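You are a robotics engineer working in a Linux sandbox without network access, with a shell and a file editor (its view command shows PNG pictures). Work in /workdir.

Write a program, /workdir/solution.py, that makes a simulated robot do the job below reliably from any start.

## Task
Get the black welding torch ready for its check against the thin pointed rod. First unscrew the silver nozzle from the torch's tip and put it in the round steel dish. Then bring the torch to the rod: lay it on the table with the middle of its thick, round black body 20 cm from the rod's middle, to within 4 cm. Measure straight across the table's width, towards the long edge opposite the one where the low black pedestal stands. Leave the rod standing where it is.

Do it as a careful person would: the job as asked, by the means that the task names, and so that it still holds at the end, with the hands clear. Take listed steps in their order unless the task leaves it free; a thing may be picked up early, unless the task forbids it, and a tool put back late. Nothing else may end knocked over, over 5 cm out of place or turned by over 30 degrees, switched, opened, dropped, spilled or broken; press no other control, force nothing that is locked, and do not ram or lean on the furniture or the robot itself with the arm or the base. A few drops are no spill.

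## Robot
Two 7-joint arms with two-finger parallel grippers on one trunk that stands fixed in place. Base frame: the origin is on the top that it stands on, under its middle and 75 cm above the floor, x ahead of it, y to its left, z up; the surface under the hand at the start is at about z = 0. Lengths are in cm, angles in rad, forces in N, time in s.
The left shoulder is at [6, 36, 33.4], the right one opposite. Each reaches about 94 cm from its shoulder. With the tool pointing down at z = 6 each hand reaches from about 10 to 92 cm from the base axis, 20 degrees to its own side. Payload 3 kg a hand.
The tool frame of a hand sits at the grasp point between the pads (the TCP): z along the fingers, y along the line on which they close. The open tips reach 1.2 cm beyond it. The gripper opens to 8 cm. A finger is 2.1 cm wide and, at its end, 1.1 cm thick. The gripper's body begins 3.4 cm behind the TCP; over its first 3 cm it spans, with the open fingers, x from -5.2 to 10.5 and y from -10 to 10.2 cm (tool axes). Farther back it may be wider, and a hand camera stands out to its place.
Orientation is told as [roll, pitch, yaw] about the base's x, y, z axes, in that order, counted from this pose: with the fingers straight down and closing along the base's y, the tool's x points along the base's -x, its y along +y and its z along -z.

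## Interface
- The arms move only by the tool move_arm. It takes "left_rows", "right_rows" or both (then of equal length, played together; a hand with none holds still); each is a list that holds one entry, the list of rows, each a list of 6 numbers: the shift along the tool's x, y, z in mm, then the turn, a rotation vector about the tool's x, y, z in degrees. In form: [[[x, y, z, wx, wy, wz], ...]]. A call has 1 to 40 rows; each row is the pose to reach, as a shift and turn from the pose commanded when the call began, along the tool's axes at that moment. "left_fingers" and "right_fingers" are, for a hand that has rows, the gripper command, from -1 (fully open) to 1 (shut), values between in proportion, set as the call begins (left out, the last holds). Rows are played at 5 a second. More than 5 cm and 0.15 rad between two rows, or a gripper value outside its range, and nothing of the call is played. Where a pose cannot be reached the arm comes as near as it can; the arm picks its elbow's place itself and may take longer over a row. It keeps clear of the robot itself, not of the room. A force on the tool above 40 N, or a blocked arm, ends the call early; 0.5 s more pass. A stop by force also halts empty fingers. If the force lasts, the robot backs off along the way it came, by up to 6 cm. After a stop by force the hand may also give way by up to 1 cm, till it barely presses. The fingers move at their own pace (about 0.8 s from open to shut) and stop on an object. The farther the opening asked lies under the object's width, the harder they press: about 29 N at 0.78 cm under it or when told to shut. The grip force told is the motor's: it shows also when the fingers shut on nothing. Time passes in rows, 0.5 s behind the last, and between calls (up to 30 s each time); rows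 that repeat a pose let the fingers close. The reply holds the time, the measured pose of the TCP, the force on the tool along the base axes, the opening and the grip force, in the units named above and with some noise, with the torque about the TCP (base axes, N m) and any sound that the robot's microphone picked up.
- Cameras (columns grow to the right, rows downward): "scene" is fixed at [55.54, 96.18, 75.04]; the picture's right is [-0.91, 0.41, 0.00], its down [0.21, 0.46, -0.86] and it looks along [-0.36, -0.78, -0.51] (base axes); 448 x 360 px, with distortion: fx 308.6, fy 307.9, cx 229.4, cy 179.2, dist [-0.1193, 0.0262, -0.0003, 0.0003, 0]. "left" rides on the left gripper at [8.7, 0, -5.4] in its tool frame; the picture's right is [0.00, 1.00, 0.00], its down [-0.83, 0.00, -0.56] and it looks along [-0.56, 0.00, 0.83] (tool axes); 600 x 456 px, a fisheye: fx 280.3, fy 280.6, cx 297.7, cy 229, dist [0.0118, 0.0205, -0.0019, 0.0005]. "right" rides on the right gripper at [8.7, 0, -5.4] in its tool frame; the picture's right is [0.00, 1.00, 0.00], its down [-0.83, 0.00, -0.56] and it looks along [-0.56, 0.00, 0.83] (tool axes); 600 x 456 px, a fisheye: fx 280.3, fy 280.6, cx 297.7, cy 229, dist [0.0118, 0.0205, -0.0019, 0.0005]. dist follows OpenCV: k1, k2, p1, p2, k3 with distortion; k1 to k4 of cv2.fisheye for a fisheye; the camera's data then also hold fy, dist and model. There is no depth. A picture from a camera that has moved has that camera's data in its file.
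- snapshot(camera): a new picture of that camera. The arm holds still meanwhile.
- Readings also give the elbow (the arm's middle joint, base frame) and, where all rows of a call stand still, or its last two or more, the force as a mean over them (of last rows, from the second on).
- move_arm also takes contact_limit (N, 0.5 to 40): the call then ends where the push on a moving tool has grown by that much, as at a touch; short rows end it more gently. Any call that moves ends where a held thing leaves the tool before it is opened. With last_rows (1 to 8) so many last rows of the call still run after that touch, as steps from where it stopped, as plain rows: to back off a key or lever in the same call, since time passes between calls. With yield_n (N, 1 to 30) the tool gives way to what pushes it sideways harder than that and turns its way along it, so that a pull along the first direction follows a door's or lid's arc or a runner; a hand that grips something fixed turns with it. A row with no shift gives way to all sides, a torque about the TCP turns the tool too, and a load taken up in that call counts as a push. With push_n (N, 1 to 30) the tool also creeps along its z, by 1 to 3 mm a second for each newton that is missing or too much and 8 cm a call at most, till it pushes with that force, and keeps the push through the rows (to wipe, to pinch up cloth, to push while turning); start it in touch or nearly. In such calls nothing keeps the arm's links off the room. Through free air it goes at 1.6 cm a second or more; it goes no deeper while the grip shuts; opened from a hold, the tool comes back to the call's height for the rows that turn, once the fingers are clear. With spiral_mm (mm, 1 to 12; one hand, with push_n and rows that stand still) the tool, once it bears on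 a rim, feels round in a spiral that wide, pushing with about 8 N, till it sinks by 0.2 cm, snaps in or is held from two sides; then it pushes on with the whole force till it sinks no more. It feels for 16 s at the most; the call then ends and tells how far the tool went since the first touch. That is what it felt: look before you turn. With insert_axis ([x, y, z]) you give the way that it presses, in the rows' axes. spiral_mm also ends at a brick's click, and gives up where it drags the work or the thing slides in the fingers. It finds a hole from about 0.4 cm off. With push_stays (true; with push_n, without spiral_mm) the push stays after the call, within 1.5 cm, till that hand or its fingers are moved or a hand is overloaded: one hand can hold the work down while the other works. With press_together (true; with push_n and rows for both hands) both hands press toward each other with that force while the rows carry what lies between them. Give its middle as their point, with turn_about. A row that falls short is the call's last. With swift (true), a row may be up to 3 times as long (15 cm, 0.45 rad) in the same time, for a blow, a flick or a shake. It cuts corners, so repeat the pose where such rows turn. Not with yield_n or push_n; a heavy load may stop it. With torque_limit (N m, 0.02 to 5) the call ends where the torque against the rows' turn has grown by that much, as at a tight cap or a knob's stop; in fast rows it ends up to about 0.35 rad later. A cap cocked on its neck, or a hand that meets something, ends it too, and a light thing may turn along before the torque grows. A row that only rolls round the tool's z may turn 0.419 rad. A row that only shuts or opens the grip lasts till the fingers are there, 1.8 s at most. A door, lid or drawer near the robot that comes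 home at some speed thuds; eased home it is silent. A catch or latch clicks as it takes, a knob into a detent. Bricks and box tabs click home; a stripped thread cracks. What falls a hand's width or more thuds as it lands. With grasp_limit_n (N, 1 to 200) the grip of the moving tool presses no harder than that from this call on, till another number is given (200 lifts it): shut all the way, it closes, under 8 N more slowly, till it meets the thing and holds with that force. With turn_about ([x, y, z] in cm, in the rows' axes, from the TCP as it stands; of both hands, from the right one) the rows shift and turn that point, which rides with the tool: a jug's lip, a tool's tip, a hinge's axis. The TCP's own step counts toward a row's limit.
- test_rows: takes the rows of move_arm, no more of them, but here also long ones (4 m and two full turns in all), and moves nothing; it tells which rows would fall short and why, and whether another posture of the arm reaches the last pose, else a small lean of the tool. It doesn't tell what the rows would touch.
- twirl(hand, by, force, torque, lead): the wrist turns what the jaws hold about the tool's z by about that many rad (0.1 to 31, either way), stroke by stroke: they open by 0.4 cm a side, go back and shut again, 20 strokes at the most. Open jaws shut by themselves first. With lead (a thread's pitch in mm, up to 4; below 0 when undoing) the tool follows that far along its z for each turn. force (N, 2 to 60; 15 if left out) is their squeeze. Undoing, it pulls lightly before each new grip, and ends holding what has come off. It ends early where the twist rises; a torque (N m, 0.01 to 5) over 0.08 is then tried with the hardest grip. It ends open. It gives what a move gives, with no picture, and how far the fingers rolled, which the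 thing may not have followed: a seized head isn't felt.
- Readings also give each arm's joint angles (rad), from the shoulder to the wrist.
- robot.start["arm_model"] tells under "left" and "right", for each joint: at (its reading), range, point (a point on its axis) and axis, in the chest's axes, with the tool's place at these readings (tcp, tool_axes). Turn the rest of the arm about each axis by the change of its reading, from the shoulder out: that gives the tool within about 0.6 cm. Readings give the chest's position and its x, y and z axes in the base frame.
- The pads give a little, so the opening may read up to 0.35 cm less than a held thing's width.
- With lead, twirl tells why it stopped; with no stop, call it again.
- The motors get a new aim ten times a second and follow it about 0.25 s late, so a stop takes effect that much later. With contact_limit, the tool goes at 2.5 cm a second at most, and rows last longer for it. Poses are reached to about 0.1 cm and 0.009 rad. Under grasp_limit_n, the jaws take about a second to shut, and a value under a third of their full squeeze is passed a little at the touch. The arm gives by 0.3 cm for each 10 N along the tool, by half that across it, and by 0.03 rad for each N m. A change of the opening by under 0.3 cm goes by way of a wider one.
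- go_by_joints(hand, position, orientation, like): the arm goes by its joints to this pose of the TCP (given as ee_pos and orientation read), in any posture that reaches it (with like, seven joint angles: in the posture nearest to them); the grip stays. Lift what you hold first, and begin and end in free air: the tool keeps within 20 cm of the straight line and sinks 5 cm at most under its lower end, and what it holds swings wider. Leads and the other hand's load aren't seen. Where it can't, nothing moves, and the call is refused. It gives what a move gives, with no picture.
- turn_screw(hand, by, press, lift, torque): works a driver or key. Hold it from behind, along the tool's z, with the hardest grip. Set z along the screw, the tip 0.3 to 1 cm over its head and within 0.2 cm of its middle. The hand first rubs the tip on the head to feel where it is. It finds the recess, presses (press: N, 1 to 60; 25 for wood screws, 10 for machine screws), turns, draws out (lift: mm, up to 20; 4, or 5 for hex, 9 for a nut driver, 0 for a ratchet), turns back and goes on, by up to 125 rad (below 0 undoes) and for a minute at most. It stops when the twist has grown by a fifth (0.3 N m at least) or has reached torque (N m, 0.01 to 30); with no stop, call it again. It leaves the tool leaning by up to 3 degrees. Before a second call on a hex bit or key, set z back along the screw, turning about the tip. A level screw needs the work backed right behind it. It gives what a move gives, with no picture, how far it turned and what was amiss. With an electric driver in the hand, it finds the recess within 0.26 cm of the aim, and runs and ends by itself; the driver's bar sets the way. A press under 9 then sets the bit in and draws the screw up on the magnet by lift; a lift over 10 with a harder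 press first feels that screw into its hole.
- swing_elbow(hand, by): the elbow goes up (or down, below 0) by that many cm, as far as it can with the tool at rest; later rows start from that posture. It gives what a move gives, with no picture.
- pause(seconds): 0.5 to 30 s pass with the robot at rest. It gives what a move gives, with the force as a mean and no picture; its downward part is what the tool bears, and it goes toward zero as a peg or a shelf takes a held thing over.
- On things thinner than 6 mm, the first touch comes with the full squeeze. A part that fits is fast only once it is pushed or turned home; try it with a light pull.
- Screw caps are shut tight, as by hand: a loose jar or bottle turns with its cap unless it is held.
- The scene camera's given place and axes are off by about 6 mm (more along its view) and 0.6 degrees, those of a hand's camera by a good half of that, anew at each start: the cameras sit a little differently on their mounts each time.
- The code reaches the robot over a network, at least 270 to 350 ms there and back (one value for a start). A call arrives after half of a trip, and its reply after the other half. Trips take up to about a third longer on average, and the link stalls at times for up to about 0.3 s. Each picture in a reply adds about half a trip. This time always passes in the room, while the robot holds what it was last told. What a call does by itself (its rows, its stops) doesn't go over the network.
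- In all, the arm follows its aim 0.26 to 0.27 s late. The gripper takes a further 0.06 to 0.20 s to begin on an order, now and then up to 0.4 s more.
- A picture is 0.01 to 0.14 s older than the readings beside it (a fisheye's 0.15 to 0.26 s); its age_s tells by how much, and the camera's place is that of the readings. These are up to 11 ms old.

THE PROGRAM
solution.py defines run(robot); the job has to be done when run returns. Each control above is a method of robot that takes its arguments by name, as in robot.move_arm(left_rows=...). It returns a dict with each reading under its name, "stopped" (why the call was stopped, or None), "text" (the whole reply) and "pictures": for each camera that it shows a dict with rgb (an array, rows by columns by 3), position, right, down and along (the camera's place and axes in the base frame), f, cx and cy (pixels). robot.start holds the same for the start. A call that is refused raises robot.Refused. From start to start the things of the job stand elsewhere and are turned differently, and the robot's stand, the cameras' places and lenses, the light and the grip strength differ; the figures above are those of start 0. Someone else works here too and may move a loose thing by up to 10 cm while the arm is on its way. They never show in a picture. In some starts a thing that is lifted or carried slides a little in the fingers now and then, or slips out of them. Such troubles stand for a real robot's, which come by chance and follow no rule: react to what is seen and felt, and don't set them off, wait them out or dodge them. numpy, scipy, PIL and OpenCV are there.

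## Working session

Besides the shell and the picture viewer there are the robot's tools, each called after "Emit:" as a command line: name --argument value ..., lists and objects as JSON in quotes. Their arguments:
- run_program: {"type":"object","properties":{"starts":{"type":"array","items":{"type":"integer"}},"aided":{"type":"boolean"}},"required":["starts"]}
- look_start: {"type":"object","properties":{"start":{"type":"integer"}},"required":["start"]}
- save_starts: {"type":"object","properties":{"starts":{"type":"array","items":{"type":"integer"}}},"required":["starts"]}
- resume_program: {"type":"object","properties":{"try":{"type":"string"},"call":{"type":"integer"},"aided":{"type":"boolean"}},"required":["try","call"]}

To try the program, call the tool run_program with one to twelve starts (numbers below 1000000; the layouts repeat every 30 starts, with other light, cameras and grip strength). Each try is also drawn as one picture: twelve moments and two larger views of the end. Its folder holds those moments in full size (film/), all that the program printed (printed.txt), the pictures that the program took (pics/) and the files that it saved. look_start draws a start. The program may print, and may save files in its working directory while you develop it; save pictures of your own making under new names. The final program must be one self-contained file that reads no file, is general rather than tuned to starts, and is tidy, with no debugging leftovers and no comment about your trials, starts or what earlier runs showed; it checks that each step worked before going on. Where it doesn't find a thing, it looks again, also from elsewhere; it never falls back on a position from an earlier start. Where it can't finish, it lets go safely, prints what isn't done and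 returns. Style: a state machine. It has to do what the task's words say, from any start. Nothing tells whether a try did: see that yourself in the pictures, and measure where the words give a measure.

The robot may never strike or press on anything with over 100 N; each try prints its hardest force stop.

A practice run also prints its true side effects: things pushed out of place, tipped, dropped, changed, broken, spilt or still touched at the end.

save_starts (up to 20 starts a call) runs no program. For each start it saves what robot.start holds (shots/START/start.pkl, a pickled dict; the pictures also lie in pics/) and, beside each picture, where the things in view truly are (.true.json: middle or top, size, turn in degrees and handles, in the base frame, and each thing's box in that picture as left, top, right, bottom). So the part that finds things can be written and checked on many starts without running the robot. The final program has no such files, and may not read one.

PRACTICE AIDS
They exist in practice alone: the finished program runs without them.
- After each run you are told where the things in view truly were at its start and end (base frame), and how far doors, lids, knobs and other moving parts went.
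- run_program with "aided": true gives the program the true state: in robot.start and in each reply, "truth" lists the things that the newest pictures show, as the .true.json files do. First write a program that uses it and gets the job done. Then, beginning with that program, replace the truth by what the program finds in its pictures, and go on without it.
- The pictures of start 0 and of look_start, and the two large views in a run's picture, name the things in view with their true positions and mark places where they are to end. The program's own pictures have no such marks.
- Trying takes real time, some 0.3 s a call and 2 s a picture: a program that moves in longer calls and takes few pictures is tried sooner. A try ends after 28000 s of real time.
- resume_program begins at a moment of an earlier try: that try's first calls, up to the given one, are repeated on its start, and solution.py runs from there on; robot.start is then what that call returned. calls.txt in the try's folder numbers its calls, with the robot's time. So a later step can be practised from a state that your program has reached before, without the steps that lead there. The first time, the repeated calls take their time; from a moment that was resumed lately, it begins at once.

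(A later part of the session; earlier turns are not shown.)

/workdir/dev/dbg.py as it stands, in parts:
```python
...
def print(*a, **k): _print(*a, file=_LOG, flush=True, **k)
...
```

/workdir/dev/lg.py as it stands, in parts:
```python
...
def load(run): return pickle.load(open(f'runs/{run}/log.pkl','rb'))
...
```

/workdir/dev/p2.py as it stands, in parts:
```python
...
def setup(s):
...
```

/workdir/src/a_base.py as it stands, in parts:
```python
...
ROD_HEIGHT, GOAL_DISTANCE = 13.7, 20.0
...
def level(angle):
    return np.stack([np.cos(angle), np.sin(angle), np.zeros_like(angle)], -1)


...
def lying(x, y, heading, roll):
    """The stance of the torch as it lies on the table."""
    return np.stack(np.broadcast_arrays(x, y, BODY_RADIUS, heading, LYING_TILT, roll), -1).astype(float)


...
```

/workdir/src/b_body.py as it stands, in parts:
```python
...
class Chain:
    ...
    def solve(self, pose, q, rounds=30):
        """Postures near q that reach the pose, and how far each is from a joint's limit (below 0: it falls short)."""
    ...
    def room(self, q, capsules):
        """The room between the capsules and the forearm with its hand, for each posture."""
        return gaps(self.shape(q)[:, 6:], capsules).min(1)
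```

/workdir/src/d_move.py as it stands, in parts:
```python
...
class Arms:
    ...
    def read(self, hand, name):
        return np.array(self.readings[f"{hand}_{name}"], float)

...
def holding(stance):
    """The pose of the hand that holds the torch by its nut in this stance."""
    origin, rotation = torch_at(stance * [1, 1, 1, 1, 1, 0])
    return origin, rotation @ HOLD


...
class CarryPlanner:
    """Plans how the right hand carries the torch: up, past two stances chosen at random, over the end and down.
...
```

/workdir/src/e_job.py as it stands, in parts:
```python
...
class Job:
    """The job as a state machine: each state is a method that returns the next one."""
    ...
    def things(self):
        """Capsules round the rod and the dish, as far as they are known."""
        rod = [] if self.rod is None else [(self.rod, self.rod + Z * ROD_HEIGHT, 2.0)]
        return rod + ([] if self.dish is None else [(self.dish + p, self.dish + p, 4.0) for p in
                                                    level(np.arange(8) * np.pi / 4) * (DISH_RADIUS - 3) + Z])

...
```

```bash
cd /workdir && cat src/d_move.py
```

```text
# ---------------------------------------------------------------- moving

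class Arms:
    """The two arms with their cameras and latest readings."""

    def __init__(self, robot):
        self.robot, self.readings, self.rng = robot, robot.start, np.random.default_rng(0)
        self.chains, self.mounts, self.mounting_errors = {}, {}, {}
        for hand in HANDS:
            picture, tool = robot.start["pictures"][hand], self.pose(hand)
            self.chains[hand] = Chain(robot.start["arm_model"][hand], robot.start["chest position"])
            self.mounts[hand] = compose(inverse(tool), (picture["position"], axes(picture["along"], picture["right"])))
            self.mounting_errors[hand] = mounting_error(picture, tool)

    def read(self, hand, name):
        return np.array(self.readings[f"{hand}_{name}"], float)

    def pose(self, hand):
        return self.read(hand, "ee_pos"), Rotation.from_euler("xyz", self.read(hand, "orientation")).as_matrix() @ TOOL_DOWN

    def shape(self, hand):
        return self.chains[hand].shape(self.read(hand, "joint angles")[None])[0]

    def holds(self, hand, width):
        return abs(self.read(hand, "gripper_width") - width) < 0.45 and self.read(hand, "grip_force") > 5

    def look(self, camera, masked=HANDS):
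        """A new view, blind where the masked arms are."""
        picture = self.robot.snapshot(camera=camera)["pictures"][camera]
        if camera in HANDS:
            picture = dict(picture, position=picture["position"] + self.pose(camera)[1] @ self.mounting_errors[camera])
        return View(picture, [sphere for hand in masked for sphere in self.shape(hand) if sphere[3] > 2.5])

    def aim(self, hand, eye, target, down):
        """The hand's pose at which its camera looks from eye at target, with the picture's lower edge towards down."""
        along = np.subtract(target, eye)
        return compose((np.array(eye, float), axes(along, np.cross(down, along))), inverse(self.mounts[hand]))

    def play(self, hand, rows, opening=None, **options):
        """Play rows of shifts (cm) and turns (rad) in the tool's axes; tells why they were stopped, if so."""
        if opening is not None:
            options[f"{hand}_fingers"] = 1 - opening / 4
        self.readings = self.robot.move_arm(**{f"{hand}_rows": in_robot_units(rows)}, **options)
        return self.readings["stopped"]

    def grip(self, hand, opening):
        self.play(hand, np.zeros((2, 6)), opening)

    def rows(self, hand, poses):
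        position, rotation = self.pose(hand)
        return [[*(p - position) @ rotation, *turn_between(rotation, r)] for p, r in poses]

    def can_follow(self, hand, path):
        poses = steps([self.pose(hand), *path], 100, 1.0)
        reply = self.robot.test_rows(**{f"{hand}_rows": in_robot_units(self.rows(hand, poses))})
        DBG('test', reply["text"][:200])
        return "every row is in reach" in reply["text"]

    def probe(self, hand, path, length=2.5, angle=0.12, **options):
        """Move along a path; tells why it was stopped, if so."""
        poses = steps([self.pose(hand), *path], length, angle)
        for first in range(0, len(poses), 40):
            stopped = self.play(hand, self.rows(hand, poses[first:first + 40]), **options)
            if stopped:
                return stopped
        miss = np.array(self.rows(hand, poses[-1:])[0])
        if np.linalg.norm(miss[:3]) > 2 or np.linalg.norm(miss[3:]) > 0.1:
            raise Trouble(f"the {hand} arm fell short of its way")
        return None

    def move(self, hand, path, **options):
        """Move along a path that should be free."""
        stopped = self.probe(hand, path, **options)
        if stopped:
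            raise Trouble(f"the {hand} arm was stopped: {stopped}")

    def bear_down(self, hand, push):
        """Go up or down until the table pushes this hard on the hand."""
        for _ in range(8):
            missing = push - self.read(hand, "force")[2]
            if abs(missing) < 1.5:
                return
            shift = -Z * np.clip(0.025 * missing, -0.3, 0.3) @ self.pose(hand)[1]
            self.play(hand, [[*shift, 0, 0, 0]] * 3)
        raise Trouble(f"the {hand} hand's load does not come to rest on the table")

    def reach(self, hand, paths, obstacles, passed=(), costs=None):
        """Go by the joints to the start of the path that the arm can follow best, and tell its index.

        What is passed is avoided on the way to the start only; costs count against the paths.
        """
        chain, now, tries = self.chains[hand], self.read(hand, "joint angles"), 16
        obstacles = [*obstacles, *TRUNK, *as_capsules(self.shape(OTHER[hand]))]
        seeds = np.vstack([now, chain.home + self.rng.normal(size=(tries - 1, 7)) * [0.6, 0.3, 0.6, 0.3, 0.7, 0.4, 1.3]])
        stations = [[np.repeat(part, tries, 0) for part in zip(*poses)] for poses in zip(*paths)]
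        first, margin = chain.solve(stations[0], np.tile(seeds, (len(paths), 1)), 50)
        room = np.min([chain.room(now + t * (first - now), [*obstacles, *passed]) for t in np.linspace(0.1, 1, 10)], 0)
        q = first
        for station in stations[1:]:
            q, slack = chain.solve(station, q, 14)
            margin, room = np.minimum(margin, slack), np.minimum(room, chain.room(q, obstacles))
        index = np.arange(len(q)) // tries
        score = np.minimum(margin, 0.5) + np.minimum(room, 5) / 10 - 0.06 * np.linalg.norm(first - now, axis=1)
        score -= 0 if costs is None else np.take(costs, index)
        for best in [k for k in np.argsort(-score) if margin[k] > 0.03 and room[k] > 0][:6]:
            position, rotation = paths[index[best]][0]
            orientation = Rotation.from_matrix(rotation @ TOOL_DOWN).as_euler("xyz")
            DBG('reach', hand, int(index[best]), 'margin %.2f room %.1f' % (margin[best], room[best]), now, first[best])
            try:
                self.readings = self.robot.go_by_joints(hand=hand, position=position.tolist(),
                                                        orientation=orientation.tolist(), like=first[best].tolist())
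            except self.robot.Refused:
                continue
            if self.readings["stopped"]:
                raise Trouble(f"the {hand} arm was stopped: {self.readings['stopped']}")
            return index[best]
        DBG('no way', np.sort(margin)[-3:], np.sort(room)[-3:], np.sort(np.minimum(margin * 10, room))[-3:])
        raise Trouble(f"the {hand} arm finds no free way")


def in_robot_units(rows):
    return [(np.array(rows) * np.repeat([10, 180 / np.pi], 3)).tolist()]


def holding(stance):
    """The pose of the hand that holds the torch by its nut in this stance."""
    origin, rotation = torch_at(stance * [1, 1, 1, 1, 1, 0])
    return origin, rotation @ HOLD


def crosswise(nozzle, angle, back=0.0, out=0.0):
    """The pose of a hand across the nozzle, turned about it by angle from above, drawn back and moved out along it."""
    middle, axis = nozzle
    rotation = turn(axis * angle) @ axes(axis * axis[2] - Z, axis)
    return middle + out * axis - back * rotation[:, 2], rotation


def from_above(point, axis, height, tilt=0.0):
    """The pose of the left hand so high over a point, its x along axis or tilted up from that.

    Near its own foot the arm has to lean outward, the more the higher it is.
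    """
    away = (point - LEFT_FOOT) * FLAT
    lean = np.clip((33 - np.linalg.norm(away)) / 22, 0, 0.65) * min(1, 0.2 + height / 11)
    down = unit(axis * np.tan(tilt) - unit(away) * np.tan(lean) - Z)
    return point - down * height, axes(down, axis)


class CarryPlanner:
    """Plans how the right hand carries the torch: up, past two stances chosen at random, over the end and down.

    A way is the array of these six stances.
    """

    def __init__(self, arms, table, things):
        self.arms, self.table, self.things = arms, table, things
        self.trunk = TRUNK + as_capsules(arms.shape("left")[::2])

    def room(self, stances, spare=0.0):
        """The room round the torch and the hand, beyond what is wanted."""
        torch = put(torch_at(stances), TORCH_SHAPE)
        spheres = np.concatenate([torch, put(holding(stances), HAND_SHAPE)], -2)
        return np.min([gaps(spheres, self.trunk).min(-1) - spare, gaps(spheres, self.things).min(-1) - 2,
                       self.table.inside(torch[..., :3]).min(-1) + 4 * spare - 1], 0)

    def rate(self, ways, costs, density):
        stances = sample(ways, density)
        to_go = np.linalg.norm(stances[..., :3] - stances[:, -1:, :3], axis=-1)
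        room = self.room(stances, np.minimum(to_go / 8, 1.5))[:, density:].min(1)
        length = np.linalg.norm(np.diff(ways, axis=1) * [1, 1, 1.5, 12, 12, 0], axis=2).sum(1)
        return np.where(room > 0, np.minimum(room, 3) - costs - 0.025 * length, -np.inf)

    def draw(self, start, ends):
        rng, count = self.arms.rng, len(ends)
        swing = (ends[:, 3] - start[3] + np.pi) % (2 * np.pi) - np.pi
        ends[:, 3] = start[3] + swing - 2 * np.pi * np.sign(swing) * (rng.random(count) < abs(swing) / 7)
        shares = np.sort(rng.uniform(0.1, 1.1, (count, 2, 6)), 1)
        vias = start + (ends - start)[:, None] * np.minimum(shares, 1)
        vias += rng.normal(size=vias.shape) * [12, 12, 0, 0.4, 0, 0] * rng.random((count, 1, 1)) ** 2
        vias[..., 2] = CARRY_HEIGHT + np.maximum(0, rng.uniform(-8, 18, (count, 1)) + rng.normal(0, 2, (count, 2)))
        lifted, above = np.tile(start, (count, 1)), ends.copy()
        lifted[:, 2], above[:, 2] = max(start[2], CARRY_HEIGHT), rng.uniform(ends[:, 2] + 3.5, vias[:, 1, 2])
        return np.stack([np.tile(start, (count, 1)), lifted, vias[:, 0], vias[:, 1], above, ends], 1)

    def ways(self, start, ends, costs):
        """Free ways within the arm's reach to one of the ends, the best first."""
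        room = np.minimum(self.room(ends), self.room(ends + [0, 0, 4, 0, 0, 0]))
        weight = (room > 0) * np.exp(0.7 * (np.minimum(room, 3) - costs))
        if not weight.any():
            return
        chosen = self.arms.rng.choice(len(ends), 6000, p=weight / weight.sum())
        ways, costs = self.draw(start, ends[chosen]), costs[chosen]
        q, margin = np.tile(self.arms.read("right", "joint angles"), (len(ways), 1)), np.full(len(ways), np.inf)
        score = self.rate(ways, costs, 3)
        kept = np.isfinite(score)
        for stances in sample(ways, 4).transpose(1, 0, 2):
            if kept.any():
                q[kept], slack = self.arms.chains["right"].solve(holding(stances[kept]), q[kept], 8)
                margin[kept] = np.minimum(margin[kept], slack)
                kept &= margin > 0.02
        reach = 8 * np.minimum(margin, 0.3)
        kept = np.flatnonzero(kept)[np.argsort(-(score + reach)[kept])[:300]]
        score = self.rate(ways[kept], costs[kept], 24) + reach[kept]
        for k in np.argsort(-score)[:np.isfinite(score).sum()]:
            DBG('carry', ways[kept[k], 2:], 'score', score[k], 'margin', margin[kept[k]], np.isfinite(score).sum())
            yield ways[kept[k]]


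def sample(ways, density):
    """So many stances on each leg of the ways."""
    shares = np.arange(1, density + 1)[:, None] / density
    stances = ways[..., :-1, None, :] + np.diff(ways, axis=-2)[..., None, :] * shares
    return stances.reshape(*ways.shape[:-2], 5 * density, 6)
```

```bash
cd /workdir && cat src/e_job.py dev/dbg.py
```

```text
# ---------------------------------------------------------------- the job

HOLD = axes([-np.sin(1.01), 0, -np.cos(1.01)], -Z)
CARRY_HEIGHT = 10.5
WORK_SPOT, WORK_HEADING = np.array([52.0, -17.0, 0.0]), 1.5
STROKE = np.radians(60)
# Where the left camera goes and looks for a survey; the right one mirrors it. One pair of lookouts for each try.
LOOKOUTS = [(((30, 20, 46), (48, 14, 0)), ((52, 26, 52), (54, 22, 0))),
            (((36, 16, 50), (16, 8, 0)), ((56, 24, 46), (38, 12, 0))),
            (((34, 34, 44), (40, 30, 0)), ((58, 18, 54), (44, 16, 0)))]


class Job:
    """The job as a state machine: each state is a method that returns the next one."""

    def __init__(self, robot):
        self.arms = Arms(robot)
        self.table = self.rod = self.dish = self.torch = None
        self.nozzle = self.stroke_start = None
        self.nozzle_is = "on the torch"

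    def run(self):
        state = self.survey
        while state:
            state = state()

    # ------------------------------------------------------------ helpers

    def things(self):
        """Capsules round the rod and the dish, as far as they are known."""
        rod = [] if self.rod is None else [(self.rod, self.rod + Z * ROD_HEIGHT, 2.0)]
        return rod + ([] if self.dish is None else [(self.dish + p, self.dish + p, 4.0) for p in
                                                    level(np.arange(8) * np.pi / 4) * (DISH_RADIUS - 3) + Z])

    def torch_shape(self):
        return [] if self.torch is None else as_capsules(put(torch_at(self.torch), TORCH_SHAPE))

    def look_from(self, hand, eye, target):
        """A view by the hand's camera from eye, turned as the arm can best."""
        angles = np.linspace(-2.4, 2.4, 7)
        paths = [[self.arms.aim(hand, eye, target, level(angle))] for angle in angles]
        self.arms.reach(hand, paths, self.things() + self.torch_shape(), costs=0.2 * abs(angles))
        return self.arms.look(hand)

    def overview(self, hands, lookouts):
        views = [self.look_from(hand, *np.multiply(lookout, [1, 1 if hand == "left" else -1, 1]))
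                 for lookout in lookouts for hand in hands]
        return views + [self.arms.look("scene")]

    def carry(self, ends, costs):
        """Carry the torch to one of these stances, and lower it until it touches the table."""
        arms = self.arms
        ways = carry_paths(arms, self.torch, ends, costs, self.table, self.things())
        way = next((way for way in islice(ways, 25) if arms.can_follow("right", [holding(s) for s in way])), None)
        if way is None:
            raise Trouble("there is no free way for the torch")
        arms.move("right", [holding(way[0])], length=0.6)
        DBG('lifted', arms.read("right", "force"), arms.read("right", "moment") @ arms.pose("right")[1], arms.read("right", "gripper_width"))
        arms.move("right", [holding(stance) for stance in way[1:-3]], length=2.0, angle=0.1)
        self.torch = way[-1]
        arms.move("right", [shifted(holding(self.torch), 2.5 * Z)], length=1.5)
        DBG('carried', arms.read("right", "force"), arms.read("right", "moment") @ arms.pose("right")[1], arms.read("right", "gripper_width"))
        arms.probe("right", [shifted(holding(self.torch), -1.5 * Z)], length=0.3, contact_limit=7)
        DBG('touched', arms.pose("right")[0] - holding(self.torch)[0], arms.read("right", "force"))

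    def feel_nozzle(self, angle, cocking=0.0):
        """Shut the left hand on the nozzle at this angle about it."""
        arms = self.arms
        middle, rotation = crosswise(self.nozzle, angle)
        arms.grip("left", 4.2)
        arms.move("left", [(middle, rotation @ turn(Z * cocking))], angle=0.14)
        arms.grip("left", 0)
        if not arms.holds("left", NOZZLE_WIDTH):
            raise Trouble("the left hand does not feel the nozzle")
        if not cocking:
            self.centre_on_nozzle()

    def centre_on_nozzle(self):
        """The nozzle lies to the side to which it pulls the shut hand."""
        sideways = self.arms.pose("left")[1][:, 1]
        pull = self.arms.read("left", "force") @ sideways
        DBG('  pull %.1f' % pull, self.arms.read("left", "moment") @ self.arms.pose("left")[1], self.arms.read("left", "gripper_width"))
        self.nozzle = self.nozzle[0] + sideways * np.clip(pull / 22, -0.4, 0.4), self.nozzle[1]

    def stroke(self, rows, cocking=0.0, **options):
        """Take the nozzle and turn it open by one stroke; tells why that was stopped, if so."""
        self.feel_nozzle(self.stroke_start, cocking)
        axis = self.nozzle[1] @ self.arms.pose("left")[1]
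        return self.arms.play("left", [[0, 0, 0, *axis * STROKE * (k + 1) / rows] for k in range(rows)], **options)

    # ------------------------------------------------------------ states

    def survey(self):
        """Find the table, the rod, the dish and the torch."""
        for lookouts in LOOKOUTS:
            views = self.overview(HANDS, lookouts)
            self.table = self.table or find_table(views)
            if self.table:
                self.rod = find_rod(views, self.table.points(0.4))
                self.dish = find_dish(views, self.table.points(0.7))
                self.torch = find_torch(views, self.table.points(0.7))
                if not any(thing is None for thing in (self.rod, self.dish, self.torch)):
                    return self.take_torch
        raise Trouble("the things of the job are not all to be seen")

    def take_torch(self):
        """Take the lying torch by its nut with the right hand."""
        arms = self.arms
        arms.grip("right", 8)
        grasp = holding(self.torch)
        arms.reach("right", [[shifted(grasp, Z * 20), shifted(grasp, Z * 10), grasp]], self.things(), self.torch_shape())
        views = [arms.look("right", masked=["right"])]
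        self.torch, score = fit_torch(views, self.torch, (0.6, 0.3, 0.15))
        DBG('close', self.torch, score)
        arms.move("right", [shifted(holding(self.torch), Z * 9)])
        views.append(arms.look("right", masked=["right"]))
        self.torch, score = fit_torch(views, self.torch, (0.3, 0.15))
        DBG('closer', self.torch, score)
        arms.probe("right", [holding(self.torch)], length=0.5, opening=6.5, contact_limit=8)
        DBG('at nut', arms.pose("right")[0] - holding(self.torch)[0], arms.read("right", "force"))
        arms.grip("right", 0)
        DBG('shut', arms.read("right", "force") @ arms.pose("right")[1], arms.read("right", "gripper_width"), arms.read("right", "grip_force"))
        if not arms.holds("right", NUT_WIDTH):
            raise Trouble("the right hand missed the torch's nut")
        return self.stand_torch if self.nozzle_is == "on the torch" else self.lay_torch

    def stand_torch(self):
        """Stand the torch on its flange between the arms, and hold it down."""
        spots = grid(WORK_SPOT, 10, 2).reshape(-1, 3)
        ends = standing(spots[:, 0], spots[:, 1], WORK_HEADING, self.torch[5])
        self.carry(ends, 0.3 * np.linalg.norm(spots - WORK_SPOT, axis=1))
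        self.arms.bear_down("right", 5)
        return self.meet_nozzle

    def meet_nozzle(self):
        """Look at the nozzle from two sides with the left camera, and bring the left hand round it."""
        arms, torch = self.arms, torch_at(self.torch)
        nozzle = torch[0] + torch[1] @ NOZZLE_MIDDLE, torch[1] @ NOZZLE_AXIS
        starts = np.radians([-105, 45, -90, 30, -120, 60, -75, 15])
        paths = [[crosswise(nozzle, start + STROKE * turned, back, out) for turned, back, out in
                  ((0, 20, 0), (0, 10, 0), (1, 10, 0), (1, 0, 0), (0, 0, 0), (0.5, 0, 8), (0.2, 12, 6))] for start in starts]
        arms.grip("left", 8)
        index = arms.reach("left", paths, self.things(), self.torch_shape())
        self.stroke_start, views = starts[index], []
        for pose in paths[index][1:3]:
            arms.move("left", [pose])
            views.append(arms.look("left", masked=["left"]))
        torch, score = fit_nozzle(views, torch)
        self.nozzle = torch[0] + torch[1] @ NOZZLE_MIDDLE, torch[1] @ NOZZLE_AXIS
        DBG('nozzle', self.nozzle, 'prior', nozzle, score)
        arms.move("left", [crosswise(self.nozzle, self.stroke_start + STROKE, 4)])
        arms.move("left", [crosswise(self.nozzle, self.stroke_start + STROKE)], length=0.5, contact_limit=6)
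        self.feel_nozzle(self.stroke_start + STROKE)
        return self.loosen

    def loosen(self):
        """Crack the nozzle's thread with quick strokes, the pads set askew to bite, until it turns lightly."""
        for cocking in (-0.15, -0.15, 0.15, -0.2, -0.1, 0.2, -0.15, -0.2, 0.12, -0.15):
            if not self.stroke(12, torque_limit=0.1):
                return self.unscrew
            self.stroke(3, cocking, swift=True)
        raise Trouble("the nozzle does not come loose")

    def unscrew(self):
        """Turn the nozzle stroke by stroke until it follows a light pull, and draw it off."""
        arms = self.arms
        for count in range(24):
            self.stroke(8)
            self.centre_on_nozzle()
            if count >= 7 and not arms.play("left", [[0.2 * k, 0, 0, 0, 0, 0] for k in range(1, 11)], contact_limit=4):
                break
        else:
            raise Trouble("the nozzle does not come off")
        DBG('off after', count)
        self.nozzle_is = "in the hand"
        arms.move("left", [crosswise(self.nozzle, self.stroke_start + STROKE / 2, out=8)], length=0.5, contact_limit=8)
        arms.move("left", [crosswise(self.nozzle, self.stroke_start + STROKE / 5, back=12, out=6)])
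        return self.place_nozzle

    def place_nozzle(self):
        """Lay the nozzle on the free part of the dish's floor."""
        arms = self.arms
        arms.reach("left", [[from_above(self.dish, axis, 24)] for axis in level(np.arange(8) * np.pi / 4)],
                   self.things() + self.torch_shape())
        view = arms.look("left")
        self.dish = find_dish([view], grid(self.dish, 14, 0.7))
        choices = [(middle + Z * (3.4 + 0.9 * tilt), axis * side, tilt, room) for middle, axis, room in free_places(view, self.dish)
                   for side in (1, -1) for tilt in (0, 0.3, 0.55)]
        paths = [[from_above(point, axis, height, tilt) for height in (19, 12, 8, 4, 2, 0)] for point, axis, tilt, _ in choices]
        path = paths[arms.reach("left", paths, self.things()[:1] + self.torch_shape(),
                                costs=[0.3 * tilt - 0.3 * room for _, _, tilt, room in choices])]
        arms.look("left")
        arms.move("left", path[1:4])
        arms.move("left", path[4:], length=0.4, contact_limit=4)
        arms.grip("left", NOZZLE_WIDTH + 0.7)
        arms.move("left", path[4:2:-1], length=1)
        arms.move("left", path[2::-1], opening=8)
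        arms.look("left")
        self.nozzle_is = "in the dish"
        return self.lay_torch

    def lay_torch(self):
        """Lay the torch down at its distance from the rod."""
        arms = self.arms
        self.rod = find_rod(self.overview(["left"], LOOKOUTS[0]), self.table.points(0.4))
        goal = self.rod + GOAL_DISTANCE * self.table.across
        offsets = np.vstack([np.zeros((4, 3)), level(np.arange(8) * np.pi / 4), 2 * level(np.arange(8) * np.pi / 4)])
        offsets, headings = np.repeat(offsets, 72, 0), np.tile(np.arange(72) * np.pi / 36, len(offsets))
        self.carry(lying(*(goal + offsets).T[:2], headings, self.torch[5]), 1.5 * np.linalg.norm(offsets, axis=1))
        arms.bear_down("right", -1)
        arms.grip("right", 6.5)
        arms.move("right", [shifted(arms.pose("right"), Z * 20)])
        return self.check

    def check(self):
        """Measure where the torch lies."""
        views = [self.arms.look("right", masked=["right"])]
        self.torch, score = fit_torch(views, self.torch, (0.8, 0.4, 0.2))
        self.rod = find_rod(views + [self.arms.look("left"), self.arms.look("scene")], self.table.points(0.4))
        DBG('check', self.torch, score, self.rod, self.torch[:3] - self.rod - GOAL_DISTANCE * self.table.across)


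def run(robot):
    Job(robot).run()


# ---- development hooks
import pickle, time as _time, traceback
np.set_printoptions(precision=2, suppress=True, linewidth=200)
_LOG = open('log.txt', 'w')
_print = print
def print(*a, **k): _print(*a, file=_LOG, flush=True, **k)
_S = {'views': [], 'truth': {}, 'arms': None, 'seen': {}}
def DBG(*a):
    print('   ', *[round(float(x), 2) if isinstance(x, (float, np.floating)) else x for x in a])
def _truth(r):
    for t in r.get('truth') or []:
        if t['name'] in ('welding torch', 'steel parts dish', 'thin pointed rod', 'gas nozzle'):
            c = np.array(t.get('centre', t.get('top'))); o = _S['truth'].get(t['name'])
            if o is None or np.linalg.norm(np.array(o.get('centre', o.get('top'))) - c) > 0.6:
                print('      TRUE', t['name'], c, t.get('yaw'), t.get('tilt'))
                _S['truth'][t['name']] = t
class _Spy:
    def __init__(s, robot): s._r = robot; s.start = robot.start; s.Refused = robot.Refused; s.n = 0; _truth(robot.start)
    def __getattr__(s, name):
        def f(**kw):
            s.n += 1
            try: r = getattr(s._r, name)(**kw)
            except s._r.Refused as e:
                print('    REFUSED', s.n, name, str(e)[:200]); raise
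            if r.get('stopped'): print('    stop', s.n, name, r['stopped'][:90])
            for l in r['text'].split('\n'):
                if 'sound' in l.lower() or 'hear' in l.lower(): print('    SOUND', s.n, l[:150])
            if name == 'snapshot':
                _truth(r); a = _S['arms']
                _S['views'].append(dict(n=s.n, state=_S.get('state'), camera=kw['camera'], picture=r['pictures'][kw['camera']], truth=r.get('truth'),
                                        readings={k: v for k, v in a.readings.items() if k not in ('pictures', 'text', 'truth', 'arm_model')}, errors=a.mounting_errors))
            return r
        return f
def _wrap(name):
    f = getattr(Job, name)
    def g(self, *a, **k):
        _S['state'] = name; _S['arms'] = self.arms
        print('==', name, 'call', self.arms.robot.n, 't', self.arms.readings['clock'])
        try: return f(self, *a, **k)
        except Trouble as e:
            print('  TROUBLE', e); raise
    g.__name__ = name
    setattr(Job, name, g)
_src = [n for n in Job.__dict__ if callable(Job.__dict__[n])]
for _n in _src[_src.index('survey'):]: _wrap(_n)
_run = run
def run(robot):
    try: _run(_Spy(robot))
    except Exception as e:
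        print(traceback.format_exc()[-1200:]); _print('EXC', repr(e))
    _LOG.close(); _print(''.join(l[:130] for l in open('log.txt') if any(w in l for w in ('TROUBLE', 'check ', 'REFUSED', 'SOUND', 'not done', 'Not done')))[-700:])
    pickle.dump(dict(views=_S['views'], arm_model=robot.start.get('arm_model')), open('log.pkl', 'wb'))
```

```bash
cd /workdir && cat dev/p2.py dev/lg.py; ls dev; ls runs | tail -8; ls shots | head -40 | tr '\n' ' '; ls shots/0 shots/0/pics 2>/dev/null
```

```text
exec(open('dev/lg.py').read())
import json
def DBG(*a): pass
RODS=[(15.5,-5.9),(34,7.8),(33.1,-3),(30.4,-13.8),(31.5,-5.4),(30,2),(31,4),(38,3),(31,-12),(28.8,14.4),(40,-2),(38,-1),(25.8,-13.5),(32.4,22),(34,-2),(47,12),(40.2,-8.2),(32,-5),(30,-3),(41.8,6),(39,3),(39,4),(22.6,10.4),(42,9),(44,11),(47.7,5),(29,6),(35.4,-7.8),(29.8,11.4),(24.9,12.1)]
class R: pass
def setup(s):
    r=R(); r.start=pickle.load(open(f'shots/{s}/start.pkl','rb')); T={}
    for c in('scene','left','right'):
        for t in json.load(open(f'shots/{s}/pics/000_{c}.true.json'))['things']: T[t['name']]=t
    j=Job(r); j.rod=np.array([*RODS[s],0.]); j.dish=np.array(T['steel parts dish']['centre'])*FLAT
    j.table=Table(np.array(T['welding table top']['top']),-level(np.radians(T['welding table top']['yaw']+90)))
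    j.torch=standing(52,-17,1.5,1.43); a=j.arms; a.readings=dict(a.readings)
    a.readings['right_joint angles']=a.chains['right'].solve(holding(j.torch),np.array([[0.51,0.28,-0.38,2.41,1.53,1.07,-2.59]]))[0][0]
    a.readings['left_joint angles']=[0.13,0.24,0.02,1.47,0.15,1.97,0.15]
    return j
if __name__=='__main__':
  for s in (map(int,sys.argv[1:]) if sys.argv[1:] else range(30)):
    j=setup(s); t0=time.time(); goal=j.rod+GOAL_DISTANCE*j.table.across
    offsets=np.vstack([np.zeros((4,3)),level(np.arange(8)*np.pi/4),2*level(np.arange(8)*np.pi/4)])
    offsets,headings=np.repeat(offsets,72,0),np.tile(np.arange(72)*np.pi/36,len(offsets))
    P=CarryPlanner(j.arms,j.table,j.things()); W=list(P.ways(j.torch,lying(*(goal+offsets).T[:2],headings,1.43),np.linalg.norm(offsets,axis=1)))
    if not W: print(s,'none'); continue
    w=W[0]; st=sample(w,40); sp=np.concatenate([put(torch_at(st),TORCH_SHAPE),put(holding(st),HAND_SHAPE)],-2)
    Q,m=None,9; q=j.arms.read('right','joint angles')[None]
    for x in st[::4]: q,mm=j.arms.chains['right'].solve(holding(x),q,10); m=min(m,mm[0])
    print(s,len(W),'goal',goal[:2],'off',w[-1,:2]-goal[:2],'head %.0f z %.0f trunk %.1f things %.1f margin %.2f t %.1f'%(np.degrees(w[-1,3]),w[:,2].max(),gaps(sp,TRUNK).min(),gaps(sp,j.things()).min(),m,time.time()-t0),flush=True)
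import time,glob,pickle,sys
def DBG(*a): print(*[round(float(x), 2) if isinstance(x, (float, np.floating)) else x for x in a],end='; ')
for f in sorted(glob.glob('src/*.py')): exec(open(f).read())
np.set_printoptions(precision=2,suppress=True,linewidth=200)
def load(run): return pickle.load(open(f'runs/{run}/log.pkl','rb'))
def toolv(v,h): r=v['readings']; return np.array(r[h+'_ee_pos']),Rotation.from_euler('xyz',r[h+'_orientation']).as_matrix()@TOOL_DOWN
def view(L,v,masked=HANDS):
    p=v['picture']; c=v['camera']
    if c in HANDS: p=dict(p,position=p['position']+toolv(v,c)[1]@v['errors'][c])
    sp=[s for h in masked for s in Chain(L['arm_model'][h],np.array([0,0,33.4])).shape(np.array([v['readings'][h+'_joint angles']]))[0] if s[3]>2.5]
    return View(p,sp)
def crop(V,P,r,size=300,im=None):
    u,v=V.project(np.array(P,float)); M=np.array([[size/2/r,0,size/2-u*size/2/r],[0,size/2/r,size/2-v*size/2/r]])
    return cv2.warpAffine(V.picture['rgb'] if im is None else im,M,(size,size),flags=cv2.INTER_CUBIC)
def save(ims,cols,name='v/a.png',gamma=1):
    h=max(i.shape[0] for i in ims); w=max(i.shape[1] for i in ims); M=np.zeros(((len(ims)+cols-1)//cols*h,cols*w,3),np.uint8)
    for k,i in enumerate(ims):
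        if i.ndim==2: i=np.dstack([i]*3)
        M[k//cols*h:k//cols*h+i.shape[0],k%cols*w:k%cols*w+i.shape[1]]=np.clip(i,0,255)
    cv2.imwrite(name,(255*(M[...,::-1]/255.)**gamma).astype(np.uint8))
def dots(V,P,im=None,c=(255,0,0)):
    im=V.picture['rgb'].copy() if im is None else im
    for u in V.project(np.array(P,float)).reshape(-1,2):
        if u[0]>-1e3: cv2.circle(im,(int(round(u[0])),int(round(u[1]))),0,c,-1)
    return im
def outline(V,caps):
    P=[]
    for a,b,r in caps:
        for t in np.linspace(0,1,25):
            c=np.array(a)+(np.array(b)-np.array(a))*t; ax=np.array(b,float)-a; s=unit(np.cross(c-V.eye,ax if np.linalg.norm(ax)>0 else Z)); u=np.cross(s,unit(c-V.eye))
            P+=[c+r*(s*np.cos(x)+u*np.sin(x)) for x in (np.linspace(0,2*np.pi,40) if t in(0,1) else (0,np.pi))]
    return np.array(P)
dbg.py
e1.py
e10.py
e11.py
e12.py
e13.py
e14.py
e15.py
e16.py
e17.py
e18.py
e19.py
e2.py
e20.py
e21.py
e22.py
e23.py
e24.py
e25.py
e26.py
e27.py
e28.py
e29.py
e3.py
e30.py
e31.py
e4.py
e5.py
e6.py
e7.py
e8.py
e9.py
k1.py
k2.py
k3.py
kin.py
lg.py
lib0.py
m1.py
m2.py
p1.py
p2.py
t1.py
t2.py
t3.py
t4.py
t5.py
t6.py
t7.py
tru.py
up.py
v1.py
w1.py
w2.py
x1.py
x2.py
048_start0
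048_start2
048_start3
049_start3
050_start3
051_start0
051_start3
051_start4
0 1 10 11 12 13 14 15 16 17 18 19 2 20 21 22 23 24 25 26 27 28 29 3 4 5 6 7 8 9 shots/0:
pics
start.pkl

shots/0/pics:
000_left.json
000_left.png
000_left.true.json
000_right.json
000_right.png
000_right.true.json
000_scene.json
000_scene.png
000_scene.true.json
```

```bash
cd /workdir && cat runs/051_start3/log.txt | cut -c1-170 | head -150
```

```text
      TRUE welding torch [ 51.9 -26.4   3.9] -19.0 92
      TRUE gas nozzle [ 47.4 -10.9   1.1] -19.0 92
      TRUE steel parts dish [57.5  9.4  2.1] -112.0 0
      TRUE thin pointed rod [ 30.4 -13.8   6.9] -78.0 0
    mount [ 0.6   0.22 -0.32] 0.6
    mount [ 0.4  -0.04  0.06] 0.62
== survey call 0 t 0.0
    reach left 3 margin 0.60 room 16.4 [ 0.45  0.53  0.05  1.4  -0.03  1.22  0.51] [ 0.43 -0.54 -0.04  2.43  0.19  1.41  0.34]
    reach right 3 margin 0.61 room 12.2 [-0.17 -0.82 -0.02  2.72 -0.01  1.24 -0.18] [ 0.01 -0.57  0.31  2.42  0.35  1.47  0.17]
    reach left 3 margin 1.15 room 17.4 [ 0.42 -0.54 -0.03  2.43  0.19  1.41  0.34] [ 0.27  0.24 -0.15  1.47  0.18  1.98  0.12]
    reach right 3 margin 1.16 room 17.4 [ 0.02 -0.57  0.3   2.42  0.34  1.46  0.18] [-0.08  0.24  0.26  1.48  0.11  1.96  0.18]
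    table 0.64 1881.0 9.0
    rod 0.86 0.23
    dish [57.43  9.33  0.  ] 0.73 0.21
    torch [0.6, 0.23, 0.36]
== take_torch call 9 t 12.0
    reach right 0 margin 0.47 room 6.6 [-0.06  0.24  0.23  1.48  0.11  1.97  0.17] [ 0.33 -0.14  0.05  2.57 -0.96  0.97 -0.93]
    close [ 52.13 -35.5    4.9    1.97   1.76   1.33] 0.62
    closer [ 52.12 -35.55   4.9    1.96   1.76   1.29] 0.56
    stop 15 move_arm stopped in row 19 (right hand): the force on the tool changed by as much as was asked; the
    at nut [-0.05  0.13 -0.15] [-0.4 -0.3  1. ]
    shut [-0.22  3.93 -2.76] 3.61 22.9
== stand_torch call 16 t 32.2
    carry [ 52.   -17.     6.65   1.5    0.     1.29] via [ 53.2  -24.82  10.5    1.62   0.73   1.29] room 7.5 margin 0.54 600
    test every row is in reach
    lifted [  0.9  -0.8 -11.9] [-0.05 -0.62 -0.01] 3.61
    carried [ -0.7  -0.6 -13. ] [-0.05 -0.04  0.06] 3.61
    stop 21 move_arm stopped in row 11 (right hand): the force on the tool changed by as much as was asked; the
    touched [ 0.03  0.08 -0.11] [ -0.1  -0.5 -10.8]
== meet_nozzle call 25 t 58.6
    reach left 0 margin 0.27 room 5.0 [ 0.3   0.24 -0.18  1.47  0.18  1.98  0.11] [0.18 1.   0.1  1.16 1.47 1.88 1.7 ]
      TRUE welding torch [ 55.4 -17.9  14.8] -13.0 42
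      TRUE gas nozzle [ 57.2 -18.3  31.1] -13.0 42
    nozzle (array([ 57.17, -18.5 ,  30.83]), array([ 0.66, -0.18,  0.73])) prior (array([ 56.65, -18.7 ,  31.31]), array([ 0.61, -0.22,  0.76])) 0.76
      pull 0.7 [ 0.01 -0.    0.04] 1.89
== loosen call 36 t 77.6
      pull 3.5 [ 0.03 -0.01  0.19] 1.89
    stop 40 move_arm stopped in row 2 (left hand): the torque grew by the amount asked; the commanded pose is n
      pull -0.8 [ 0.01 -0.03  0.14] 1.9
== unscrew call 48 t 100.1
      pull -0.3 [-0.01  0.03  0.13] 1.87
      pull -4.2 [-0.01  0.05  0.04] 1.86
      pull 0.1 [-0.    0.14  0.22] 1.92
      pull 3.3 [-0.05  0.08 -0.23] 1.89
      pull -0.2 [0.03 0.01 0.18] 1.88
      pull -2.6 [-0.01  0.14 -0.04] 1.88
      pull 2.0 [-0.01 -0.02  0.16] 1.87
      pull -0.2 [ 0.03  0.11 -0.22] 1.85
      pull -1.1 [-0.    0.01  0.23] 1.91
      pull -2.4 [-0.02 -0.01  0.05] 1.87
      pull 0.2 [-0.03 -0.05  0.15] 1.9
      pull 3.2 [-0.04  0.02 -0.26] 1.89
      pull -1.0 [-0.02  0.05  0.18] 1.89
      pull -2.0 [ 0.05  0.   -0.13] 1.86
      pull 2.2 [ 0.01 -0.    0.09] 1.86
      pull 0.8 [-0.01  0.01 -0.17] 1.86
    stop 81 move_arm stopped in row 3 (left hand): the force on the tool changed by as much as was asked; the c
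      pull -0.6 [0.01 0.01 0.15] 1.89
      pull -1.0 [ 0.02  0.06 -0.12] 1.88
    stop 86 move_arm stopped in row 4 (left hand): the force on the tool changed by as much as was asked; the c
      pull 0.2 [-0.01  0.01  0.04] 1.86
      pull 1.7 [-0.06 -0.05 -0.33] 1.88
    stop 91 move_arm stopped in row 4 (left hand): the force on the tool changed by as much as was asked; the c
      pull -0.7 [-0.02 -0.04  0.17] 1.89
      pull -2.6 [-0.05  0.02  0.01] 1.88
    stop 96 move_arm stopped in row 10 (left hand): the force on the tool changed by as much as was asked; the 
      pull 0.5 [-0.01  0.   -0.02] 1.93
      pull 0.6 [ 0.01 -0.03 -0.03] 1.88
    off after 11
== place_nozzle call 103 t 218.8
    reach left 5 margin 0.79 room 10.2 [0.19 0.65 0.24 1.53 1.52 1.45 1.72] [ 0.36  0.2   0.13  2.06 -0.03  0.88  1.29]
      TRUE gas nozzle [55.4  6.9 24. ] -26.0 83
    dish [57.31  9.26  0.  ] 0.74 0.41
    copper 304 strip 4.6
    reach left 3 margin 0.93 room 8.9 [ 0.39  0.2   0.09  2.06 -0.02  0.88  1.28] [ 0.33  0.23  0.21  2.07 -0.06  0.85  0.15]
      TRUE gas nozzle [52.8  7.2 22.4] -95.0 83
      TRUE gas nozzle [53.8  7.9  2.4] 51.0 90
== lay_torch call 113 t 237.2
    reach left 3 margin 0.61 room 14.8 [ 0.32  0.23  0.23  2.07 -0.07  0.84  0.15] [ 0.24 -0.54  0.12  2.43  0.26  1.43  0.27]
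    reach left 3 margin 1.15 room 17.4 [ 0.25 -0.55  0.11  2.43  0.26  1.43  0.27] [ 0.16  0.24 -0.02  1.48  0.16  1.97  0.14]
    rod 0.62 0.3
    carry [ 10.2  -13.6    4.9    0.96   1.76   1.29] via [ 20.43 -18.44  24.     1.27   1.56   1.29] room 2.5 margin 0.33 143
    test every row is in reach
    lifted [  0.7  -0.1 -11.7] [-0.   -0.04 -0.03] 3.61
    carried [ -1.    0.6 -12.2] [-0.03 -0.75  0.01] 3.61
    stop 124 move_arm stopped in row 11 (right hand): the force on the tool changed by as much as was asked; the
    touched [ 0.02 -0.01 -0.21] [ -0.3  -0.2 -12.9]
== check call 133 t 286.9
      TRUE welding torch [17.7 -9.   3.8] -78.0 92
    rod 0.94 0.27
    check [ 10.08 -13.87   4.9    0.93   1.76   1.36] 0.76 [ 29.8 -13.6   0. ] [ 0.28 -0.27  4.9 ]
```

```bash
cd /workdir && python3 - <<'E'
import json
for s in range(30):
    T={}
    for c in('scene','left','right'):
        for t in json.load(open(f'shots/{s}/pics/000_{c}.true.json'))['things']: T[t['name']]=t
    tb=T.get('welding table top'); 
    g=lambda n:[round(x) for x in T[n].get('centre',T[n].get('top'))[:2]] if n in T else None
    print(s, tb and (tb['top'][:2],tb['yaw']), 'dish',g('steel parts dish'),'torch',g('welding torch'),T.get('welding torch',{}).get('yaw'),'rod',g('thin pointed rod'), [n for n in T if n not in('welding table top','steel parts dish','welding torch','thin pointed rod','gas nozzle')] if s in(0,7) else '')
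E
```

```text
0 ([7.1, 7.1], -45.0) dish [21, 23] torch [48, -3] 26.0 rod None []
1 ([30.0, 15.0], -90.0) dish [48, 40] torch [52, -21] -19.0 rod None 
2 ([30.0, 10.0], -90.0) dish [49, 42] torch [52, -26] -19.0 rod None 
3 ([30.0, 10.0], -90.0) dish [58, 9] torch [52, -26] -19.0 rod [30, -14] 
4 ([30.0, 10.0], -90.0) dish [29, 26] torch [52, -26] -19.0 rod [32, -5] 
5 ([30.0, 15.0], -90.0) dish [58, 9] torch [52, -21] -19.0 rod [30, 2] 
6 ([30.0, 10.0], -90.0) dish [43, 18] torch [52, -26] -19.0 rod [31, 4] 
7 None dish [55, 32] torch [52, -26] -19.0 rod [38, 3] ['contact tip']
8 ([30.0, 15.0], -90.0) dish [43, 43] torch [52, -21] -19.0 rod [31, -12] 
9 ([30.0, 10.0], -90.0) dish [60, 2] torch [52, -26] -19.0 rod None 
10 ([30.0, 5.0], -90.0) dish [40, 37] torch [52, -31] -19.0 rod [40, -2] 
11 ([30.0, 5.0], -90.0) dish [51, 14] torch [52, -31] -19.0 rod [38, -1] 
12 ([25.0, 10.0], -90.0) dish [56, 32] torch [47, -26] -19.0 rod [26, -14] 
13 ([30.0, 15.0], -90.0) dish [54, 33] torch [52, -21] -19.0 rod [32, 22] 
14 ([30.0, 10.0], -90.0) dish [52, 46] torch [52, -26] -19.0 rod [34, -2] 
15 ([30.0, 15.0], -90.0) dish [55, 23] torch [52, -21] -19.0 rod [47, 12] 
16 ([30.0, 5.0], -90.0) dish [28, 29] torch [52, -31] -19.0 rod [40, -8] 
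17 ([30.0, 10.0], -90.0) dish [45, 12] torch [52, -26] -19.0 rod [32, -5] 
18 ([30.0, 10.0], -90.0) dish [38, 34] torch [52, -26] -19.0 rod [30, -3] 
19 ([30.0, 10.0], -90.0) dish [57, 12] torch [52, -26] -19.0 rod [42, 6] 
20 ([30.0, 10.0], -90.0) dish [44, 37] torch [52, -26] -19.0 rod [39, 3] 
21 ([30.0, 10.0], -90.0) dish [60, 38] torch [52, -26] -19.0 rod [39, 4] 
22 ([25.0, 15.0], -90.0) dish [44, 24] torch [47, -21] -19.0 rod None 
23 ([30.0, 15.0], -90.0) dish [53, 44] torch [52, -21] -19.0 rod [42, 9] 
24 ([30.0, 15.0], -90.0) dish [42, 41] torch [52, -21] -19.0 rod [44, 11] 
25 ([30.0, 10.0], -90.0) dish [56, 45] torch [52, -26] -19.0 rod [48, 5] 
26 ([30.0, 10.0], -90.0) dish [49, 33] torch [52, -26] -19.0 rod [29, 6] 
27 ([30.0, 5.0], -90.0) dish [42, 14] torch [52, -31] -19.0 rod [35, -8] 
28 ([30.0, 15.0], -90.0) dish [59, 38] torch [52, -21] -19.0 rod None 
29 ([25.0, 15.0], -90.0) dish [40, 42] torch [47, -21] -19.0 rod None 
```

```bash
cd /workdir && python3 - <<'E'
s=open('dev/p2.py').read()
s=s.replace("    j=Job(r);","    T.setdefault('welding table top',dict(top=[30.,10.,0],yaw=-90))\n    j=Job(r);")
s=s.replace("offsets=np.vstack([np.zeros((4,3)),level(np.arange(8)*np.pi/4),2*level(np.arange(8)*np.pi/4)])","offsets=np.vstack([np.zeros((4,3))]+[r*level(np.arange(12)*np.pi/6) for r in (0.9,1.8,2.6)])")
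open('dev/p2.py','w').write(s)
E
(python3 dev/p2.py $(seq 0 14) > /tmp/a.txt 2>&1 &  python3 dev/p2.py $(seq 15 29) > /tmp/b.txt 2>&1; wait); cat /tmp/a.txt /tmp/b.txt
```

```text
0 6 goal [  1.36 -20.04] off [0. 0.] head 155 z 30 trunk 0.9 things 11.8 margin 0.01 t 3.8
1 292 goal [14.   7.8] off [0. 0.] head -60 z 20 trunk 3.0 things 4.8 margin 0.27 t 5.2
2 236 goal [13.1 -3. ] off [0. 0.] head 75 z 21 trunk 0.6 things 3.2 margin 0.32 t 5.1
3 221 goal [ 10.4 -13.8] off [0. 0.] head 50 z 26 trunk 0.8 things 2.9 margin 0.32 t 4.9
4 230 goal [11.5 -5.4] off [ 0.78 -0.45] head 60 z 20 trunk 0.9 things 2.4 margin 0.34 t 5.1
5 none
6 214 goal [11.  4.] off [1.56 0.9 ] head -75 z 10 trunk 0.7 things 4.7 margin 0.19 t 4.8
7 299 goal [18.  3.] off [0. 0.] head 75 z 21 trunk 3.9 things 6.4 margin 0.30 t 5.7
8 207 goal [ 11. -12.] off [0. 0.] head 50 z 28 trunk 1.5 things 3.1 margin 0.49 t 4.5
9 261 goal [ 8.8 14.4] off [0. 0.] head -45 z 13 trunk 0.3 things 2.2 margin 0.30 t 5.0
10 300 goal [20. -2.] off [0. 0.] head 65 z 20 trunk 6.0 things 5.2 margin 0.32 t 5.7
11 300 goal [18. -1.] off [0. 0.] head 75 z 18 trunk 4.5 things 6.7 margin 0.34 t 5.5
12 56 goal [  5.8 -13.5] off [-0.45  0.78] head 25 z 24 trunk 1.0 things 2.1 margin 0.28 t 3.9
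13 255 goal [12.4 22. ] off [-0.78  0.45] head 30 z 14 trunk 1.1 things 2.2 margin 0.53 t 4.8
14 294 goal [14. -2.] off [0. 0.] head 85 z 19 trunk 1.3 things 3.5 margin 0.29 t 5.3
15 300 goal [27. 12.] off [0. 0.] head 75 z 12 trunk 10.0 things 5.1 margin 0.55 t 5.8
16 268 goal [20.2 -8.2] off [0. 0.] head 70 z 26 trunk 6.5 things 5.5 margin 0.53 t 4.6
17 276 goal [12. -5.] off [ 1.56 -0.9 ] head 65 z 19 trunk 2.0 things 3.6 margin 0.29 t 4.9
18 none
19 300 goal [21.8  6. ] off [0. 0.] head 80 z 11 trunk 7.6 things 5.5 margin 0.32 t 6.1
20 299 goal [19.  3.] off [0. 0.] head 65 z 20 trunk 4.3 things 6.0 margin 0.33 t 5.4
21 300 goal [19.  4.] off [0. 0.] head 65 z 20 trunk 4.3 things 6.0 margin 0.34 t 5.4
22 175 goal [ 2.6 10.4] off [-0.9   1.56] head 25 z 21 trunk 0.5 things 2.5 margin 0.38 t 4.0
23 299 goal [22.  9.] off [0. 0.] head 85 z 11 trunk 5.1 things 5.9 margin 0.36 t 5.6
24 299 goal [24. 11.] off [0. 0.] head -90 z 10 trunk 5.9 things 7.3 margin 0.38 t 5.6
25 300 goal [27.7  5. ] off [0. 0.] head 95 z 10 trunk 7.1 things 5.5 margin 0.31 t 5.7
26 62 goal [9. 6.] off [2.25 1.3 ] head 145 z 17 trunk 0.1 things 3.6 margin 0.34 t 3.8
27 263 goal [15.4 -7.8] off [0. 0.] head 70 z 23 trunk 2.1 things 3.0 margin 0.38 t 4.6
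28 263 goal [ 9.8 11.4] off [0. 0.] head -45 z 20 trunk 1.3 things 2.4 margin 0.33 t 4.8
29 211 goal [ 4.9 12.1] off [ 0.78 -0.45] head 145 z 16 trunk 1.3 things 2.4 margin 0.40 t 4.3
```

```bash
cd /workdir && cat > dev/p3.py <<'E'
__name__='x'
exec(open('dev/p2.py').read())
for s in map(int,sys.argv[1:]):
    j=setup(s); goal=j.rod+GOAL_DISTANCE*j.table.across; P=CarryPlanner(j.arms,j.table,j.things()); ch=j.arms.chains['right']
    print('layout',s,goal)
    for r in (0,1.5,2.2,2.8,3.3):
        line=[]
        offs=r*level(np.arange(24)*np.pi/12)
        for h in np.arange(-180,180,15):
            e=lying(*(goal+offs).T[:2],np.radians(h),1.43); rm=P.room(e); k=rm.argmax()
            seeds=ch.home+np.random.default_rng(0).normal(size=(20,7))*[0.6,0.3,0.6,0.3,0.7,0.4,1.3]
            q,m=ch.solve(holding(np.tile(e[k],(20,1))),seeds,60)
            if rm[k]>0 : line.append('%d:%.1f/%.1f/%.2f'%(h,rm[k],P.room(e[k]+[0,0,4,0,0,0]),m.max()))
        print(r,' '.join(line))
E
python3 dev/p3.py 5 18 26 0
```

```text
layout 5 [10.  2.  0.]
0 
1.5 -90:0.4/-1.2/0.00 -75:0.4/-1.2/0.22 -60:0.0/-1.6/0.31
2.2 -90:0.9/-0.5/0.02 -75:0.9/-0.5/0.23 -60:0.5/-0.8/0.33
2.8 -90:1.3/0.1/0.04 -75:1.4/0.1/0.24 -60:0.5/-0.5/0.34
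3.3 -120:0.1/-1.0/0.13 -90:1.2/0.6/0.06 -75:1.8/0.6/0.25 -60:0.7/-0.6/0.36 75:0.2/-0.7/1.06
layout 18 [10. -3.  0.]
0 
1.5 -120:0.3/-1.1/0.10 60:0.5/-0.9/0.84 75:0.6/-0.9/0.89 90:0.6/-1.0/0.90
2.2 -120:0.7/-0.8/0.11 60:0.8/-0.6/0.80 75:1.1/-0.2/0.89 90:1.0/-0.3/0.91 105:0.0/-1.4/0.92
2.8 -120:0.7/-0.3/0.11 45:0.2/-1.4/0.69 60:1.0/-0.4/0.77 75:1.6/0.4/0.89 90:1.3/0.1/0.94
3.3 -120:0.5/0.2/0.11 -75:0.2/-0.7/0.11 45:0.5/-1.0/0.68 60:0.8/-0.4/0.74 75:2.1/0.9/0.89 90:1.5/0.5/0.95
layout 26 [9. 6. 0.]
0 -60:0.3/-1.3/0.44 -45:0.3/-1.3/0.41
1.5 -75:0.2/-1.0/0.28 -60:1.0/-0.3/0.46 -45:0.8/-0.5/0.44 -30:0.2/-0.8/0.49
2.2 -75:0.7/-0.7/0.28 -60:1.2/0.2/0.47 -45:0.5/0.4/0.46 -30:0.5/-0.5/0.50
2.8 -90:0.0/-1.8/0.00 -75:0.9/-0.4/0.27 -60:1.4/0.2/0.43 -45:0.3/0.6/0.48 -30:0.7/-0.1/0.50
3.3 -90:0.4/-1.3/0.00 -75:1.2/-0.2/0.27 -60:1.2/0.5/0.41 -45:0.0/0.7/0.49 -30:0.6/0.2/0.51
layout 0 [  1.36 -20.04   0.  ]
0 0:0.3/0.3/0.03 135:0.1/0.8/0.37 150:0.7/1.5/0.32 165:1.3/2.5/0.27
1.5 -180:1.3/1.3/0.20 0:0.5/0.5/0.04 15:1.1/1.1/0.08 135:0.4/1.0/0.40 150:1.2/2.1/0.36 165:2.5/3.1/0.31
2.2 -180:2.0/2.0/0.20 0:0.7/0.7/0.04 15:1.7/1.7/0.07 135:0.5/1.2/0.41 150:1.3/2.0/0.38 165:2.5/3.2/0.34
2.8 -180:2.6/2.6/0.19 0:0.9/0.9/0.05 15:1.4/1.7/0.07 135:0.6/1.4/0.42 150:1.1/2.0/0.38 165:2.4/2.9/0.35
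3.3 -180:3.0/3.0/0.22 -15:0.2/0.2/0.01 0:0.9/1.0/0.05 15:1.3/1.4/0.06 135:0.6/1.5/0.43 150:1.2/2.2/0.40 165:2.6/2.8/0.36
```

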